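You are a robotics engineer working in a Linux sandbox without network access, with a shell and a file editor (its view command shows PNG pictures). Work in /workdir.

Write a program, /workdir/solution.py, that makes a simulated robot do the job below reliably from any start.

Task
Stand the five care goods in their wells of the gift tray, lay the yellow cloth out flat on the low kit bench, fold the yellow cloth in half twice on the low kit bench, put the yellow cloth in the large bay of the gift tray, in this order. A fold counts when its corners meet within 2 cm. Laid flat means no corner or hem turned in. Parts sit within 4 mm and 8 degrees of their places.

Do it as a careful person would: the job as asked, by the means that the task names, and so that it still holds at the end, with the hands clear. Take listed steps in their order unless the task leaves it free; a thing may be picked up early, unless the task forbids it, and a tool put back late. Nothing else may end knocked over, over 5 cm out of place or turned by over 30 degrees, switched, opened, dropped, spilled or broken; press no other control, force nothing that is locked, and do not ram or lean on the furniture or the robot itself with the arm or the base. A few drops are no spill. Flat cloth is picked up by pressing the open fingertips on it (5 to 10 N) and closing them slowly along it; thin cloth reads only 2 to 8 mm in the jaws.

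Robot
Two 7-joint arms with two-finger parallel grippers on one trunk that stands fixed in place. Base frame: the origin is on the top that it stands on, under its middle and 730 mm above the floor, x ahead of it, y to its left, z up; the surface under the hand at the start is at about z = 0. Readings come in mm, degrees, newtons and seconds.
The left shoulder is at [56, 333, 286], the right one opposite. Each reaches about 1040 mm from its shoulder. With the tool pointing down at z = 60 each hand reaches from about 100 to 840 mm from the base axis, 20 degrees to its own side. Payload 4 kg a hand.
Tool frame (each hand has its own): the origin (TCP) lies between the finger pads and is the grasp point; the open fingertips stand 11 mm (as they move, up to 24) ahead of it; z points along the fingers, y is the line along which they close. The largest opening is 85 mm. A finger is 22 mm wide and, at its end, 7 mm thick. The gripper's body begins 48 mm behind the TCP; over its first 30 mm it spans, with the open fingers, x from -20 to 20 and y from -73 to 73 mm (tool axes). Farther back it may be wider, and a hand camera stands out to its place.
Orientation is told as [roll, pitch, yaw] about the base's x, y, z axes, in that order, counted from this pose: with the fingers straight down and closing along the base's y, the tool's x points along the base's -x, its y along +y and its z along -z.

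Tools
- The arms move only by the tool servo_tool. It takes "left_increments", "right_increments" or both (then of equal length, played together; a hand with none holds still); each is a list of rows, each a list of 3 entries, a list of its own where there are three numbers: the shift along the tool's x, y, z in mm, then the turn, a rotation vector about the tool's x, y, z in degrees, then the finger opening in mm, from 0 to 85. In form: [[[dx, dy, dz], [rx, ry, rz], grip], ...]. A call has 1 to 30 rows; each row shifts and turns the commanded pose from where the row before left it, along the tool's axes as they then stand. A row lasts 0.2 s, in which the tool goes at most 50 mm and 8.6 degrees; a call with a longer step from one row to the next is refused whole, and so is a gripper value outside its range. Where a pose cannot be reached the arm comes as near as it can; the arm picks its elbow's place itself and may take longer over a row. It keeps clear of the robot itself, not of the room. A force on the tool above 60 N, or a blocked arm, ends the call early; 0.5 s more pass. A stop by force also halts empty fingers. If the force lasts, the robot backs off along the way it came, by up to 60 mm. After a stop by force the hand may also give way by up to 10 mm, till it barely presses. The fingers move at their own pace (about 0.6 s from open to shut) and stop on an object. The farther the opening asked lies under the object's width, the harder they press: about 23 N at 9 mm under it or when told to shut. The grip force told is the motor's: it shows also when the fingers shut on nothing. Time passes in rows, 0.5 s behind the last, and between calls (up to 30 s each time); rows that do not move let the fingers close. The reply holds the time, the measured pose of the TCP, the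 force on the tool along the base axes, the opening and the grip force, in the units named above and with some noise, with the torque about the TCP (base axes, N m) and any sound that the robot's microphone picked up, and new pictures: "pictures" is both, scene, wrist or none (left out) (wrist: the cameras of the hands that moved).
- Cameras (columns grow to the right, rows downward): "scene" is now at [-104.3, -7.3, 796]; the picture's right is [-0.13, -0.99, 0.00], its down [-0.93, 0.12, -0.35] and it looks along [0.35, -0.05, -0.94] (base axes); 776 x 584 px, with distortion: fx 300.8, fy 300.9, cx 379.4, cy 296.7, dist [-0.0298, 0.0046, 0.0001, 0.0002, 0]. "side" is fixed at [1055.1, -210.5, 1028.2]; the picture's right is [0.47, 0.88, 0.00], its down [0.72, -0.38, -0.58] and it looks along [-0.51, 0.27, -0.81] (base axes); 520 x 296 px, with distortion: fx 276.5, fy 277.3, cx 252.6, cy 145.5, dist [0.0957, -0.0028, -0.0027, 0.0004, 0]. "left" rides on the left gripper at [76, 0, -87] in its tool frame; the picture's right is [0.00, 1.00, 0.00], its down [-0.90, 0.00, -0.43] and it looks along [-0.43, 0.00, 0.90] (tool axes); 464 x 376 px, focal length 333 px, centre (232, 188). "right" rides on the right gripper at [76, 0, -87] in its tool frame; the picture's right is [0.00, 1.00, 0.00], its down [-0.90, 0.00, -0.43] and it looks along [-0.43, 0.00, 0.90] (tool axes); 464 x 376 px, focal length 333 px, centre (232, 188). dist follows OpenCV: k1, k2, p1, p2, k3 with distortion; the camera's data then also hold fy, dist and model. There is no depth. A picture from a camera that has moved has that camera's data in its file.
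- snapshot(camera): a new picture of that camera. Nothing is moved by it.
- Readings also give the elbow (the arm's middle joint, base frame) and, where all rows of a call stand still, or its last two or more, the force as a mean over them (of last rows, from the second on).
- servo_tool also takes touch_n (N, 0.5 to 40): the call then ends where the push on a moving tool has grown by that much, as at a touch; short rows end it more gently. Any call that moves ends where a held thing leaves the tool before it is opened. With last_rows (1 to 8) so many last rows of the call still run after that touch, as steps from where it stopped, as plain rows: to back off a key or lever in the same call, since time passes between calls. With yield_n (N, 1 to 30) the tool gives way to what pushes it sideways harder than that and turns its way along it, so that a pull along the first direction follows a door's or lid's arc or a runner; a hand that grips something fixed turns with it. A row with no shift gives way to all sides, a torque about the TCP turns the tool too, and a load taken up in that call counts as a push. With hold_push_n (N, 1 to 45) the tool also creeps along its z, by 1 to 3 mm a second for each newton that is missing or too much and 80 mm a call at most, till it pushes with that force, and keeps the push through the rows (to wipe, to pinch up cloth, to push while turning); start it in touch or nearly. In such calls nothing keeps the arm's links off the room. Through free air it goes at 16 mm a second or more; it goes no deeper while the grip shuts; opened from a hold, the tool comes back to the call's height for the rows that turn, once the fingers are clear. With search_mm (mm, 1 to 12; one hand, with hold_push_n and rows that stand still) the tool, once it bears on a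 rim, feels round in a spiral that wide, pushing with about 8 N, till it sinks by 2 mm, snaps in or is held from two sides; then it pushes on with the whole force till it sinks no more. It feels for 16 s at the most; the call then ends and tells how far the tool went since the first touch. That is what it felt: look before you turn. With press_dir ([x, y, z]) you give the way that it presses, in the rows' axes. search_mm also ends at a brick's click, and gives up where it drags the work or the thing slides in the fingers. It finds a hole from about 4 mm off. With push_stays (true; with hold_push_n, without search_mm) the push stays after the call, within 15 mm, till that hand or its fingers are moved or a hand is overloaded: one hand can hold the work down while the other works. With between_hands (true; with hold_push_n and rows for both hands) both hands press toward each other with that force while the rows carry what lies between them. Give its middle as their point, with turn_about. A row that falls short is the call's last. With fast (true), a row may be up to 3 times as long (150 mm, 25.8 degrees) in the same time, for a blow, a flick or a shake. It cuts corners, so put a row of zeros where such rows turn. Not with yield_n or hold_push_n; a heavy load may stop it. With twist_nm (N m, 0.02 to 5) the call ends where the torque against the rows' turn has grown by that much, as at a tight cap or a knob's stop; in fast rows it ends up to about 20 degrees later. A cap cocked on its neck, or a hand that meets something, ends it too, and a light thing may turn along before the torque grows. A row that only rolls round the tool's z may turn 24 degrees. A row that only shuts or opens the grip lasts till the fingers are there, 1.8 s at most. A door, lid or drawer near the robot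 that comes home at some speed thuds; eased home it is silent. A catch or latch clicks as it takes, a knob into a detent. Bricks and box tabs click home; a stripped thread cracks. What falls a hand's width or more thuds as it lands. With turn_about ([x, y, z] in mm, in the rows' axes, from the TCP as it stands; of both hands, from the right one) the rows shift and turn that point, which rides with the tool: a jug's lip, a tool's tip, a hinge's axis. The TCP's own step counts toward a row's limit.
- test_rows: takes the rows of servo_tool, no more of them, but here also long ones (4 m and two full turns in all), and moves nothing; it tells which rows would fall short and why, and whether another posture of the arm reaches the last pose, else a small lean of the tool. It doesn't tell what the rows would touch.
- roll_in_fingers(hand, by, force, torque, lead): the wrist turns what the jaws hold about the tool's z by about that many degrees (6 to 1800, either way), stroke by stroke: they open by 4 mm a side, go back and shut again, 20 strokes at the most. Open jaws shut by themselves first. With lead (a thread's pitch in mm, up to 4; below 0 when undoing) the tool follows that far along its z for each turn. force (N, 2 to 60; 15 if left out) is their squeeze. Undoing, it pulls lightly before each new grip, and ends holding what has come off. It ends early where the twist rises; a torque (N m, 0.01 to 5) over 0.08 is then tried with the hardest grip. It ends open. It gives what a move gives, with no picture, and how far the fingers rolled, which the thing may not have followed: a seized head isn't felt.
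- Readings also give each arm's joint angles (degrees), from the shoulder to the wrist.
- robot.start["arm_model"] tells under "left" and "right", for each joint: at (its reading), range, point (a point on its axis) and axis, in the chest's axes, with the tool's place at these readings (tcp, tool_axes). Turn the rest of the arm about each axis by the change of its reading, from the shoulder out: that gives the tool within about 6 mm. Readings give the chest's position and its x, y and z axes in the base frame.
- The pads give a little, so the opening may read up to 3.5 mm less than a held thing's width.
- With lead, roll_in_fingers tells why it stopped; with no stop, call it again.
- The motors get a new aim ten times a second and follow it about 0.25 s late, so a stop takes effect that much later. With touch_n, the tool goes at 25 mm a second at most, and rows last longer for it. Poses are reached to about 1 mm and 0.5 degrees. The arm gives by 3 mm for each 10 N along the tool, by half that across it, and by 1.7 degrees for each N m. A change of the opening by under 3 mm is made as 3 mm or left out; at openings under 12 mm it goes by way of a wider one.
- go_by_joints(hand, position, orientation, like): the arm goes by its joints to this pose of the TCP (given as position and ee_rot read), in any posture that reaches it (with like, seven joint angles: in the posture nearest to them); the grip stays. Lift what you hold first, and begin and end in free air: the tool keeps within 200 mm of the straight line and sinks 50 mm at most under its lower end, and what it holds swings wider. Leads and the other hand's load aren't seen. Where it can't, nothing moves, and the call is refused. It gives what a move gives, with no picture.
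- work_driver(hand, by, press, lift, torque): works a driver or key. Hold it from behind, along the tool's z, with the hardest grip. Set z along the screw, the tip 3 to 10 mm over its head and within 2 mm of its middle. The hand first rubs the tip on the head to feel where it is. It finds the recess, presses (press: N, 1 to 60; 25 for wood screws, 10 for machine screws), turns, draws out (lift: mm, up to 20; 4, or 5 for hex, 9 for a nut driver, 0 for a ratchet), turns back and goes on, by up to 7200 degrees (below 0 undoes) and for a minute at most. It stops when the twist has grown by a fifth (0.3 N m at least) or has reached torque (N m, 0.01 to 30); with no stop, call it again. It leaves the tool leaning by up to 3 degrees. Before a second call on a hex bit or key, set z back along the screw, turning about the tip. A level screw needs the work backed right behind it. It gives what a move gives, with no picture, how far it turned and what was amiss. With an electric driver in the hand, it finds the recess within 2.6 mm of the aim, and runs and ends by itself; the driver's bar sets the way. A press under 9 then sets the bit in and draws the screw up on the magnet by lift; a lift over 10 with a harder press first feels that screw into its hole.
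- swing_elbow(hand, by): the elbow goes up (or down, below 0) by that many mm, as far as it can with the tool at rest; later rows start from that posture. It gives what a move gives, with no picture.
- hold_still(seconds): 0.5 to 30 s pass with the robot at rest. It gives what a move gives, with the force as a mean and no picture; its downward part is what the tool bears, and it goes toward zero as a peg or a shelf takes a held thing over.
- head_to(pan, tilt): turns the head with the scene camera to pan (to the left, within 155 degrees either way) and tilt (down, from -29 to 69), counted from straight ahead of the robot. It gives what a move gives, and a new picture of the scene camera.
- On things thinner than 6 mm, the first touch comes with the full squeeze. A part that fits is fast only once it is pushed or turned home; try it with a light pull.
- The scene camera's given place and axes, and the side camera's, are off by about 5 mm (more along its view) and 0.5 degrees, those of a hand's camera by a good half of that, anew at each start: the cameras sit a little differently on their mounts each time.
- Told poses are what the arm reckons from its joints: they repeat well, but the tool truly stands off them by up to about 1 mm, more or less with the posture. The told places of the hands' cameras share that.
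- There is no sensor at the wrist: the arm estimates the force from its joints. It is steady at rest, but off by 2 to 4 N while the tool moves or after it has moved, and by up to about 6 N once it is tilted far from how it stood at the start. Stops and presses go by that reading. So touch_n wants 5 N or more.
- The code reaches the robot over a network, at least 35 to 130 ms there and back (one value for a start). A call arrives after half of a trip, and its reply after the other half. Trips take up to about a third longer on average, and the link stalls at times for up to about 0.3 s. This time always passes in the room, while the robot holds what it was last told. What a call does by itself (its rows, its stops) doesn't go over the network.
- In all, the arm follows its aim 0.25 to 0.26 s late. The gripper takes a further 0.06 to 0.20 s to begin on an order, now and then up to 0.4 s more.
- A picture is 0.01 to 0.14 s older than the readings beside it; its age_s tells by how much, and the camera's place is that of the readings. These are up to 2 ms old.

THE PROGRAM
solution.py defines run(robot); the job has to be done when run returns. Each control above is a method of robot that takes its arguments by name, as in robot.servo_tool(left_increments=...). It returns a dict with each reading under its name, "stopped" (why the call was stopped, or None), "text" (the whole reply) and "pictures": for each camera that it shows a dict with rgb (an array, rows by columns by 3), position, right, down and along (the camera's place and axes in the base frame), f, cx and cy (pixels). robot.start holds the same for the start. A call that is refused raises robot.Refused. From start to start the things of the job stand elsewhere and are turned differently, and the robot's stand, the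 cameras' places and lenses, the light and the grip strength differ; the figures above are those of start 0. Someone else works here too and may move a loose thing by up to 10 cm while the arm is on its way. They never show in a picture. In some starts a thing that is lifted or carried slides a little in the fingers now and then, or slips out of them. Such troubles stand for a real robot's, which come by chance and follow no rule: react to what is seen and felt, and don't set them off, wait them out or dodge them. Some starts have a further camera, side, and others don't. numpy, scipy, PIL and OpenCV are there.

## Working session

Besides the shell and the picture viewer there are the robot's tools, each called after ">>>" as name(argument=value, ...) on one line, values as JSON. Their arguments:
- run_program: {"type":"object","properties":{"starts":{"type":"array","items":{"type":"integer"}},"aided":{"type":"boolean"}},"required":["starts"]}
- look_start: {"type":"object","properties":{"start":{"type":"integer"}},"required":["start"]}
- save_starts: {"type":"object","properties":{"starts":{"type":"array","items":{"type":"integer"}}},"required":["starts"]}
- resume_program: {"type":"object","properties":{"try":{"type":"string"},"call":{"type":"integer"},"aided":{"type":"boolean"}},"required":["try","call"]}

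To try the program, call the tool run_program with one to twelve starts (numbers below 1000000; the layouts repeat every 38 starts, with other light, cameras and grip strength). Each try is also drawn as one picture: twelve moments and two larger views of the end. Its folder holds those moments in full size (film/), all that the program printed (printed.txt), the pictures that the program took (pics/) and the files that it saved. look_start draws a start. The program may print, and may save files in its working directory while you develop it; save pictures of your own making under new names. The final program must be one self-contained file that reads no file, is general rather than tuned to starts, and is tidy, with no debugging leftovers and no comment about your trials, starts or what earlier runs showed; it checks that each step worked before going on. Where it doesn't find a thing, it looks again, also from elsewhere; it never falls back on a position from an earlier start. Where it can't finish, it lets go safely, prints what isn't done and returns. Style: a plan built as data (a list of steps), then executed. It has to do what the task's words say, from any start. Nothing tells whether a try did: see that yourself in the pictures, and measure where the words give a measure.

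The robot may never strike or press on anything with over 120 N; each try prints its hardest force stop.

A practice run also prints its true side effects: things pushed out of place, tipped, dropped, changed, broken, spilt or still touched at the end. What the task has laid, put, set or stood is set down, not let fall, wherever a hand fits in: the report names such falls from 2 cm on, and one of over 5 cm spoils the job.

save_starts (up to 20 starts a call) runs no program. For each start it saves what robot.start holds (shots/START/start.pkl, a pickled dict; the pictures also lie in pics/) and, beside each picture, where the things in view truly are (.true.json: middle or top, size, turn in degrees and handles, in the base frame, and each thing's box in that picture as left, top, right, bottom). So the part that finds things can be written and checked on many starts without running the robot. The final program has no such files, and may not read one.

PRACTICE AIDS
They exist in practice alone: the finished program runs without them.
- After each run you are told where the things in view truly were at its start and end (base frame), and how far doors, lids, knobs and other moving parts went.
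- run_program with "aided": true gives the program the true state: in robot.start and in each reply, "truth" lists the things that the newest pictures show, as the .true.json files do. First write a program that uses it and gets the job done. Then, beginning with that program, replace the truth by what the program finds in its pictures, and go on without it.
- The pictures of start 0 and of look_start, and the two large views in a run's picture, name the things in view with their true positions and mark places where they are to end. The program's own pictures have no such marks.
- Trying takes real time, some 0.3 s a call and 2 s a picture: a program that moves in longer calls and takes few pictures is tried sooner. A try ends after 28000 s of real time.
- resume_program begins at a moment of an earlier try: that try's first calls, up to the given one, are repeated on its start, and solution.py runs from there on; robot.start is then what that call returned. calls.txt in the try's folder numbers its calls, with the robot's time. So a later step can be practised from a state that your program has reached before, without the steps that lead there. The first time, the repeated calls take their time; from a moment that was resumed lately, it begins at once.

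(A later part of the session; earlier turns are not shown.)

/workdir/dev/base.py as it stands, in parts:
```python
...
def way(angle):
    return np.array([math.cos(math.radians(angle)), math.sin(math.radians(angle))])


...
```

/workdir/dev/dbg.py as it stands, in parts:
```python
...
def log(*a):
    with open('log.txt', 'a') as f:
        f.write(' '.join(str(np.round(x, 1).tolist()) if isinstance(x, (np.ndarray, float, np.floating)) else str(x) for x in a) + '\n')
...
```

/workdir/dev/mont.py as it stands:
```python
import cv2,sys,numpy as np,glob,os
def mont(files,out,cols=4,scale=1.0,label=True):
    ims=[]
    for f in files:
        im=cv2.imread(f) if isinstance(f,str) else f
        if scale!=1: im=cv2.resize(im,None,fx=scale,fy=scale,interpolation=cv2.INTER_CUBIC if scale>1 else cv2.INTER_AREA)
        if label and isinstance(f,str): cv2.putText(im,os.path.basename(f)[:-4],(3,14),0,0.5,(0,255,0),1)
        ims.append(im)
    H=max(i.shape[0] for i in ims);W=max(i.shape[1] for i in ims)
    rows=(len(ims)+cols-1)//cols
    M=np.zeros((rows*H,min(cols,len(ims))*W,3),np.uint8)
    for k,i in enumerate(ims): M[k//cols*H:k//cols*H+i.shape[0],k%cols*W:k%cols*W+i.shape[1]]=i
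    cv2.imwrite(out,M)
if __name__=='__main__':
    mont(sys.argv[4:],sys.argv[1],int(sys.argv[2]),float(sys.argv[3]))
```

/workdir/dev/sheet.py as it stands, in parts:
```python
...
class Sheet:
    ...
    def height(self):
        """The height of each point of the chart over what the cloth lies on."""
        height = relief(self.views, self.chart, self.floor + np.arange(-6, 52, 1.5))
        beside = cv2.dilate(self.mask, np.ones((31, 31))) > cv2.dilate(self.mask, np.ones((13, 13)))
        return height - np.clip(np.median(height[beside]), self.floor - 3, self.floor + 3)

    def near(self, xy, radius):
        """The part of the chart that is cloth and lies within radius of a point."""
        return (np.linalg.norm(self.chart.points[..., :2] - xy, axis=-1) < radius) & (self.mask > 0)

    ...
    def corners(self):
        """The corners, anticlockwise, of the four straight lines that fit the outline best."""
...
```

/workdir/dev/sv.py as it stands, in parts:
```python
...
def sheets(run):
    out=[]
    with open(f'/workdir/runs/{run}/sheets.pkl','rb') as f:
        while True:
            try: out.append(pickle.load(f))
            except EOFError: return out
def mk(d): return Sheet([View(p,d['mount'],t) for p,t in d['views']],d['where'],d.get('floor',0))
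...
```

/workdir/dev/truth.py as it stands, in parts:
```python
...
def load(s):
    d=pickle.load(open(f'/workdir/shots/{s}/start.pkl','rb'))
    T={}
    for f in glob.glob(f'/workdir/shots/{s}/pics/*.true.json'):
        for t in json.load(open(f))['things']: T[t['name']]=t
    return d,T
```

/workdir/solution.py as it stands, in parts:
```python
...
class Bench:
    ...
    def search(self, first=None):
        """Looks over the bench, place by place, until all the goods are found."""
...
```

View /workdir/dev/a.png

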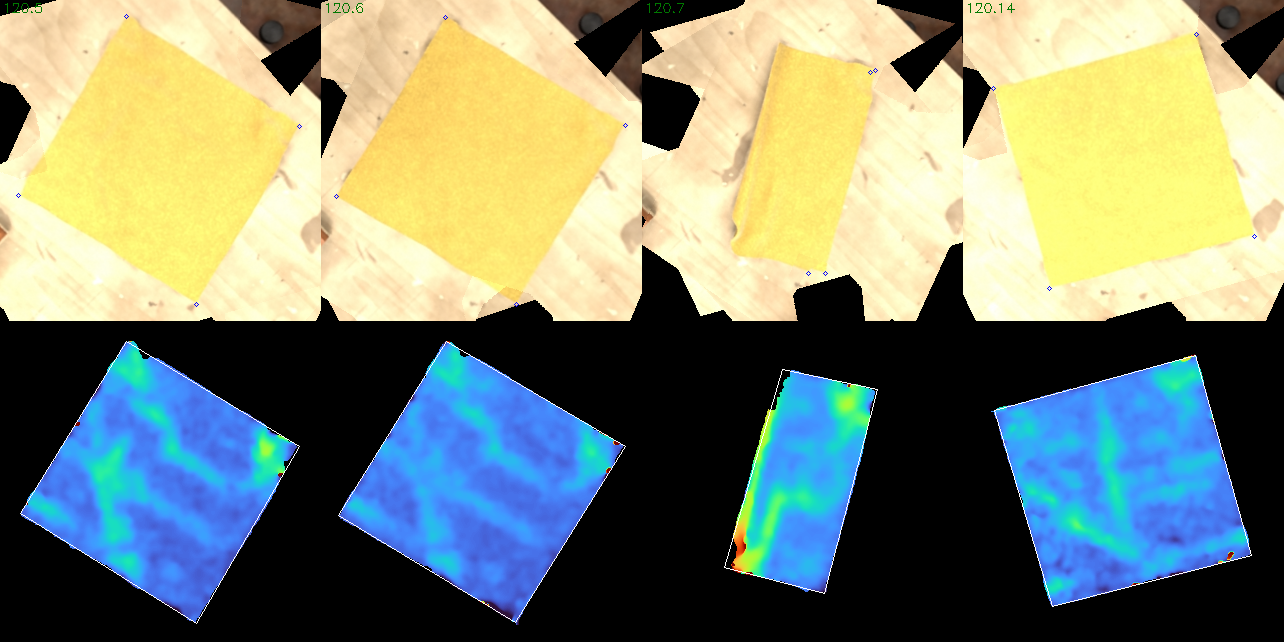

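```bash
cd /workdir/dev; export OMP_NUM_THREADS=1; cat > t72.py <<'E'
import pickle,numpy as np,cv2
R=pickle.load(open('flat.pkl','rb')); H0=np.array([r[1]-np.median(r[1]) for r in R]).astype('f4')
v,u=np.mgrid[0:1:148j,0:1:148j]
def base(h,s,it):
    b=cv2.GaussianBlur(h,(0,0),s)
    for _ in range(it): b=cv2.GaussianBlur(np.minimum(h,b+.3),(0,0),s)
    return b
for nm,H in dict(raw=H0,hp20=[h-base(h,20,0) for h in H0],hp20r=[h-base(h,20,3) for h in H0],hp35r=[h-base(h,35,3) for h in H0],hp12r=[h-base(h,12,3) for h in H0]).items():
  for c,rad in ((.33,30),(.37,30),(.37,36),(.4,36)):
    m=np.hypot(u-.5-c/2,v-.5+c/2)*295<rad; o=[]
    for fn,f in dict(mean=lambda x:x.mean(),clip=lambda x:np.clip(x,-1,1.5).mean(),p75=lambda x:np.percentile(x,75),p60=lambda x:np.percentile(x,60)).items():
        d=np.array([f(h[m])-f(h[::-1,::-1][m]) for h in H]); o.append(f'{fn} {(d>0).mean():.2f} t{d.mean()/d.std():.2f}')
    print(nm,c,rad,*o)
E
python3 t72.py; cat > t75.py <<'E'
from sv import *
import os
from multiprocessing import Pool
def one(d):
    run=os.path.basename(d); out=[]; S=sheets(run)
    for i,D in enumerate(S):
        if not D.get('floor') or not D['truth'] or (i+1<len(S) and S[i+1].get('floor')): continue
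        sh=mk(D); C=np.array(D['truth']['own_corners']); P=np.linalg.norm(C[:,None]-C,axis=-1).max()
        rel=sh.chart.points[...,:2]-sh.middle; x,y=rel@way(45),rel@way(135)
        m=(x<35)&(x>-60)&(y<10)&(y>-60)&(sh.mask>0)
        out.append((round(P),run,np.percentile(sh.height[m],[50,75,90,97]).round(1).tolist()))
    return out
if __name__=='__main__':
    with Pool(2) as p: R=sum(p.map(one,[d for r in ('037','038','039','040','041') for d in sorted(glob.glob(f'/workdir/runs/{r}_start*'))]),[])
    for r in sorted(R,key=lambda r:r[2][2]): print(*r)
E
python3 t75.py
```

```text
raw 0.33 30 mean 0.92 t1.19 clip 0.94 t1.26 p75 0.94 t1.17 p60 0.92 t1.19
raw 0.37 30 mean 0.90 t1.27 clip 0.90 t1.33 p75 0.91 t1.26 p60 0.91 t1.27
raw 0.37 36 mean 0.89 t1.23 clip 0.90 t1.29 p75 0.91 t1.23 p60 0.90 t1.26
raw 0.4 36 mean 0.89 t1.21 clip 0.89 t1.26 p75 0.89 t1.22 p60 0.89 t1.26
hp20 0.33 30 mean 0.85 t0.99 clip 0.85 t1.02 p75 0.87 t1.02 p60 0.85 t0.98
hp20 0.37 30 mean 0.87 t1.18 clip 0.87 t1.23 p75 0.86 t1.19 p60 0.91 t1.21
hp20 0.37 36 mean 0.89 t1.19 clip 0.90 t1.28 p75 0.90 t1.21 p60 0.90 t1.27
hp20 0.4 36 mean 0.90 t1.23 clip 0.91 t1.33 p75 0.91 t1.22 p60 0.91 t1.31
hp20r 0.33 30 mean 0.87 t1.02 clip 0.86 t1.08 p75 0.86 t1.02 p60 0.89 t1.03
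hp20r 0.37 30 mean 0.90 t1.17 clip 0.87 t1.25 p75 0.87 t1.16 p60 0.90 t1.18
hp20r 0.37 36 mean 0.89 t1.16 clip 0.87 t1.26 p75 0.90 t1.15 p60 0.89 t1.21
hp20r 0.4 36 mean 0.86 t1.19 clip 0.86 t1.30 p75 0.87 t1.16 p60 0.89 t1.26
hp35r 0.33 30 mean 0.90 t1.13 clip 0.90 t1.22 p75 0.90 t1.11 p60 0.92 t1.14
hp35r 0.37 30 mean 0.90 t1.26 clip 0.90 t1.36 p75 0.90 t1.23 p60 0.91 t1.26
hp35r 0.37 36 mean 0.89 t1.23 clip 0.91 t1.34 p75 0.92 t1.21 p60 0.90 t1.27
hp35r 0.4 36 mean 0.90 t1.25 clip 0.91 t1.36 p75 0.89 t1.21 p60 0.91 t1.30
hp12r 0.33 30 mean 0.81 t0.88 clip 0.82 t0.91 p75 0.85 t0.90 p60 0.82 t0.86
hp12r 0.37 30 mean 0.87 t1.07 clip 0.87 t1.12 p75 0.85 t1.06 p60 0.89 t1.07
hp12r 0.37 36 mean 0.87 t1.08 clip 0.87 t1.16 p75 0.89 t1.06 p60 0.89 t1.13
hp12r 0.4 36 mean 0.89 t1.14 clip 0.87 t1.23 p75 0.86 t1.08 p60 0.89 t1.21
18 038_start14 [1.5, 2.2, 2.8, 4.4]
17 038_start36 [2.4, 2.6, 3.0, 3.3]
8 040_start96 [1.9, 2.5, 3.1, 4.4]
8 039_start27 [2.2, 2.9, 3.4, 3.7]
9 039_start14 [2.4, 2.9, 3.5, 3.9]
56 038_start0 [2.7, 3.2, 3.7, 5.2]
14 040_start81 [2.4, 3.3, 3.8, 4.2]
9 040_start86 [2.5, 3.1, 3.8, 5.9]
16 039_start12 [2.5, 3.3, 4.0, 4.3]
9 039_start7 [2.5, 3.4, 4.5, 5.4]
12 041_start125 [2.1, 3.5, 4.5, 5.2]
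25 037_start5 [3.3, 4.0, 4.6, 5.2]
12 037_start28 [2.8, 3.4, 4.9, 5.9]
8 040_start94 [3.4, 4.1, 4.9, 5.6]
22 037_start33 [2.8, 4.2, 5.2, 6.1]
5 039_start36 [2.0, 3.6, 5.2, 5.9]
9 040_start89 [3.5, 4.2, 5.2, 7.0]
10 039_start17 [3.0, 4.6, 5.4, 6.7]
12 040_start107 [3.0, 3.9, 5.4, 7.3]
7 040_start111 [2.8, 4.6, 5.5, 5.8]
11 041_start142 [3.0, 4.1, 5.5, 6.7]
8 037_start10 [2.9, 4.2, 5.6, 6.5]
10 037_start4 [4.0, 4.7, 5.8, 6.7]
18 041_start117 [3.3, 4.5, 5.9, 7.2]
10 041_start135 [3.2, 4.2, 5.9, 6.9]
13 039_start37 [2.5, 4.1, 6.0, 7.3]
21 040_start91 [3.2, 4.5, 6.0, 6.7]
13 038_start8 [3.4, 5.2, 6.1, 6.5]
17 039_start8 [3.2, 4.9, 6.1, 7.0]
13 040_start77 [3.6, 4.8, 6.5, 7.8]
9 040_start78 [3.9, 5.3, 6.7, 7.9]
8 041_start137 [4.2, 5.1, 6.9, 8.1]
15 041_start114 [4.3, 5.4, 7.0, 8.6]
7 039_start0 [4.6, 5.7, 7.2, 8.2]
10 037_start24 [3.6, 5.9, 7.6, 8.7]
15 037_start35 [3.7, 6.1, 8.6, 10.6]
44 041_start133 [5.2, 7.6, 9.1, 9.7]
22 041_start120 [6.3, 8.5, 9.3, 10.4]
18 037_start29 [6.9, 8.6, 9.8, 10.7]
24 040_start100 [6.8, 8.8, 11.2, 12.8]
30 041_start147 [7.1, 10.4, 12.3, 13.0]
25 038_start22 [6.5, 10.1, 12.4, 15.1]
30 041_start130 [8.5, 11.0, 12.6, 13.5]
28 041_start140 [9.4, 11.6, 12.9, 13.8]
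65 038_start27 [12.0, 14.9, 16.4, 17.1]
60 038_start12 [12.2, 15.0, 17.6, 19.1]
78 038_start30 [9.5, 16.3, 18.3, 20.2]
```

```bash
cd /workdir/dev; export OMP_NUM_THREADS=1; cp cloth.py cloth_041.py; grep -E "lack|plan|STEP lay" ../runs/040_start100/log.txt | head -40 | tail -22 | cut -c1-100; python3 - <<'E'
s=open('t75.py').read()
s=s.replace("m=(x<35)&(x>-60)&(y<10)&(y>-60)&(sh.mask>0)","c=sh.corners[sh.corners[:,1].argmin()]; m=sh.near(sh.middle+.35*(c-sh.middle),38)")
open('t75.py','w').write(s)
E
python3 t75.py | tail -18
```

```text
  plan 752.8 [['right', 'left'], 151, 165, 90.0, 100]
  plan 760.2 [['left', 'right'], 62, 165, -90.0, 150]
  plan wipe 10.1
  lack 8.1
  plan 1089.4 [['left', 'right'], 151, 165, -90.0, 150]
  plan 534.0 [['right', 'left'], 62, 165, 90.0, 100]
  plan 754.9 [['right', 'left'], 151, 165, 90.0, 100]
  plan 771.4 [['left', 'right'], 62, 165, -90.0, 150]
STEP lay_flat True 739.4 251
  plan 1089.4 [['left', 'right'], 151, 165, -90.0, 150]
  plan 534.0 [['right', 'left'], 62, 165, 90.0, 100]
  plan 754.9 [['right', 'left'], 151, 165, 90.0, 100]
  plan 771.4 [['left', 'right'], 62, 165, -90.0, 150]
  plan ['left', 'right'] 151 165 -90.0
  plan 931.0 [['right', 'left'], 75, 90, -90, 100]
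  plan ['right', 'left'] 75 90 -90
  plan wipe 10.4
  plan 928.8 [['right', 'left'], 75, 90, -90, 100]
  plan ['right', 'left'] 75 90 -90
  plan 504.5 [['left'], -1, 45, 0.0, 62]
  plan ['left'] -1 45 0.0
  plan wipe 9.6
8 041_start137 [4.6, 5.8, 7.2, 8.2]
13 040_start77 [4.1, 5.7, 7.3, 8.2]
9 040_start78 [4.5, 6.2, 7.4, 8.2]
7 039_start0 [4.4, 5.9, 7.7, 8.3]
15 041_start114 [4.4, 5.9, 7.8, 8.9]
10 037_start24 [5.5, 6.7, 8.1, 8.9]
15 037_start35 [4.7, 6.6, 9.4, 10.8]
44 041_start133 [6.7, 8.5, 9.4, 9.8]
18 037_start29 [7.3, 8.6, 9.6, 10.6]
22 041_start120 [7.8, 8.9, 9.6, 10.8]
24 040_start100 [6.5, 8.0, 10.8, 13.1]
30 041_start147 [7.1, 10.1, 12.2, 13.1]
25 038_start22 [6.6, 9.8, 12.6, 14.7]
28 041_start140 [9.2, 11.0, 12.8, 13.8]
30 041_start130 [8.9, 11.6, 12.9, 13.6]
60 038_start12 [11.2, 14.2, 15.7, 17.1]
78 038_start30 [5.0, 12.6, 16.0, 17.3]
65 038_start27 [12.2, 14.9, 16.6, 17.2]
```

```bash
cd /workdir/dev; export OMP_NUM_THREADS=1; grep -E "lack|^SHEET|misfit|  try|STEP lay" ../runs/040_start100/log.txt | head -40 | cut -c1-130 | sed -n '1,/STEP lay/p'; cat > t76.py <<'E'
import sys,glob,re,ast,numpy as np
o=[]
for run in ('037','038','039','040','041'):
    for d in sorted(glob.glob(f'../runs/{run}_start*')):
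        first=True
        for l in open(d+'/log.txt'):
            m=re.search(r'\[(.*?)\] \((\[\[.*\]\]), [\d.]+\)',l)
            if l.startswith('SHEET') and m: C=np.array(ast.literal_eval(m.group(2)),float)
            if l.startswith('  try hang'): first=True
            if l.startswith('  lack') and first:
                first=False; o.append((round(np.linalg.norm(C[0]-C[2])-np.linalg.norm(C[1]-C[3])),l.split()[1],d[8:].replace('_start','.')))
print(sorted(o))
E
python3 t76.py
```

```text
SHEET 28 [669.8, 375.9] ([[699, 459, 1], [602, 414, 1], [599, 297, 3], [750, 394, 2]], 0.31)
 misfit [178.9, 36.3, 20.7] [43.7, 27.7, 19.5, 23.2] 0
  try draw_out 50
SHEET 37 [464.6, -85.4] ([[377, -179, 3], [487, -154, 1], [582, 17, 1], [361, -66, 3]], 0.41)
 misfit [171.7, 38.0, 16.9] [23.8, 5.9, 5.0, 15.0] 0
  try draw_out 64
SHEET 24 [426.8, -106.4] ([[527, -97, 3], [432, -38, 1], [355, -233, 1], [423, -159, 2]], 0.28)
 misfit [188.8, 24.4, 19.6] [41.4, 4.2, 8.7, 35.8] 1
  try hang 55
  try hang 19
SHEET 40 [411.4, -139.6] ([[550, -135, 1], [401, -7, 1], [286, -254, 22], [398, -114, 1]], 0.44)
 misfit [185.8, 11.1, 21.6] [22.1, 20.5, 39.2, 2.5] 0
  try hang 58
  try hang 22
SHEET 95 [382.4, -58.0] ([[493, 112, 5], [209, 49, 1], [275, -232, 1], [534, -157, 19]], 0.97)
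 misfit [8.1, 20.1, 14.4] [5.9, 8.0, 3.2, 5.4] 0
  try iron 0
SHEET 85 [385.5, -58.3] ([[497, 98, 6], [218, 40, 1], [297, -233, 1], [544, -165, 19]], 0.88)
 misfit [26.2, 8.7, 8.4] [6.3, 6.9, 2.5, 6.6] 1
  try hang 151
SHEET 95 [410.5, -29.4] ([[608, 29, 3], [354, 170, 1], [218, -88, 1], [463, -219, 19]], 0.97)
 misfit [5.5, 8.5, 5.7] [5.2, 2.0, 4.0, 4.2] 0
  lack 16.0
SHEET 95 [413.3, -30.7] ([[615, 30, 3], [356, 164, 1], [211, -90, 1], [468, -215, 19]], 0.97)
 misfit [2.7, 5.9, 3.8] [3.3, 2.3, 4.3, 4.9] 1
  lack 17.9
SHEET 97 [413.7, -31.7] ([[612, 29, 2], [354, 169, 1], [215, -91, 1], [470, -222, 19]], 1.0)
 misfit [5.4, 7.2, 4.5] [3.5, 2.2, 3.9, 4.3] 0
  lack 7.8
  try iron 0
SHEET 97 [414.9, -34.8] ([[613, 25, 2], [357, 165, 1], [216, -92, 1], [472, -231, 16]], 0.99)
 misfit [5.2, 2.5, 2.0] [3.6, 2.4, 4.3, 4.6] 1
  lack 8.1
STEP lay_flat True 739.4 251
[(-2, '6.2', '040.107'), (-1, '18.3', '037.29'), (-1, '9.2', '041.120'), (0, '8.4', '041.133'), (3, '13.7', '041.135'), (3, '16.0', '040.100'), (5, '10.2', '037.31'), (5, '14.9', '040.77'), (6, '16.2', '041.114'), (6, '7.1', '038.36'), (6, '9.2', '038.8'), (7, '11.2', '037.1'), (7, '11.4', '040.94'), (8, '8.8', '041.118'), (9, '15.4', '040.78'), (10, '12.0', '040.89'), (10, '13.5', '039.36'), (10, '15.3', '041.120'), (11, '11.9', '040.85'), (11, '14.1', '037.28'), (11, '17.3', '039.37'), (11, '9.8', '039.0'), (12, '11.0', '040.91'), (12, '11.2', '039.30'), (12, '11.7', '038.7'), (12, '14.3', '037.5'), (12, '14.8', '039.25'), (13, '11.5', '037.1'), (13, '12.4', '038.30'), (13, '17.7', '041.125'), (13, '9.6', '037.4'), (14, '11.3', '037.24'), (14, '12.4', '038.12'), (14, '13.8', '038.37'), (14, '15.3', '039.27'), (15, '15.2', '038.25'), (16, '13.1', '038.14'), (17, '12.2', '037.10'), (17, '12.5', '039.14'), (17, '12.9',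 '039.12'), (17, '14.5', '041.142'), (17, '16.5', '038.27'), (17, '17.5', '041.133'), (18, '11.3', '039.8'), (18, '13.6', '041.117'), (19, '16.3', '040.81'), (19, '17.0', '037.35'), (19, '19.8', '041.120'), (20, '11.4', '041.114'), (20, '13.3', '040.96'), (20, '18.0', '040.86'), (20, '19.2', '041.137'), (21, '12.0', '038.0'), (21, '15.6', '041.135'), (21, '24.5', '041.130'), (23, '14.6', '040.111'), (23, '20.1', '039.7'), (24, '22.8', '038.17'), (24, '23.2', '037.33'), (24, '23.3', '041.137'), (25, '21.9', '039.22'), (25, '23.3', '041.147'), (27, '21.1', '037.16'), (28, '27.3', '039.17'), (29, '22.4', '038.22'), (29, '23.6', '040.107'), (30, '19.8', '040.85'), (34, '32.2', '041.140')]
```

```bash
cd /workdir; ls; wc -l dev/{base,dbg,vis,find,goods,sheet,cloth,main}.py; cat dev/mk.sh
```

```text
__pycache__
dev
pics
runs
shots
solution.py
start0
   188 dev/base.py
    57 dev/dbg.py
   383 dev/vis.py
   150 dev/find.py
   407 dev/goods.py
   170 dev/sheet.py
   632 dev/cloth.py
    56 dev/main.py
  2043 total
#!/bin/bash
cd /workdir/dev; cat base.py dbg.py vis.py find.py goods.py sheet.py cloth.py "$@" > ../solution.py; python3 -m py_compile ../solution.py
```

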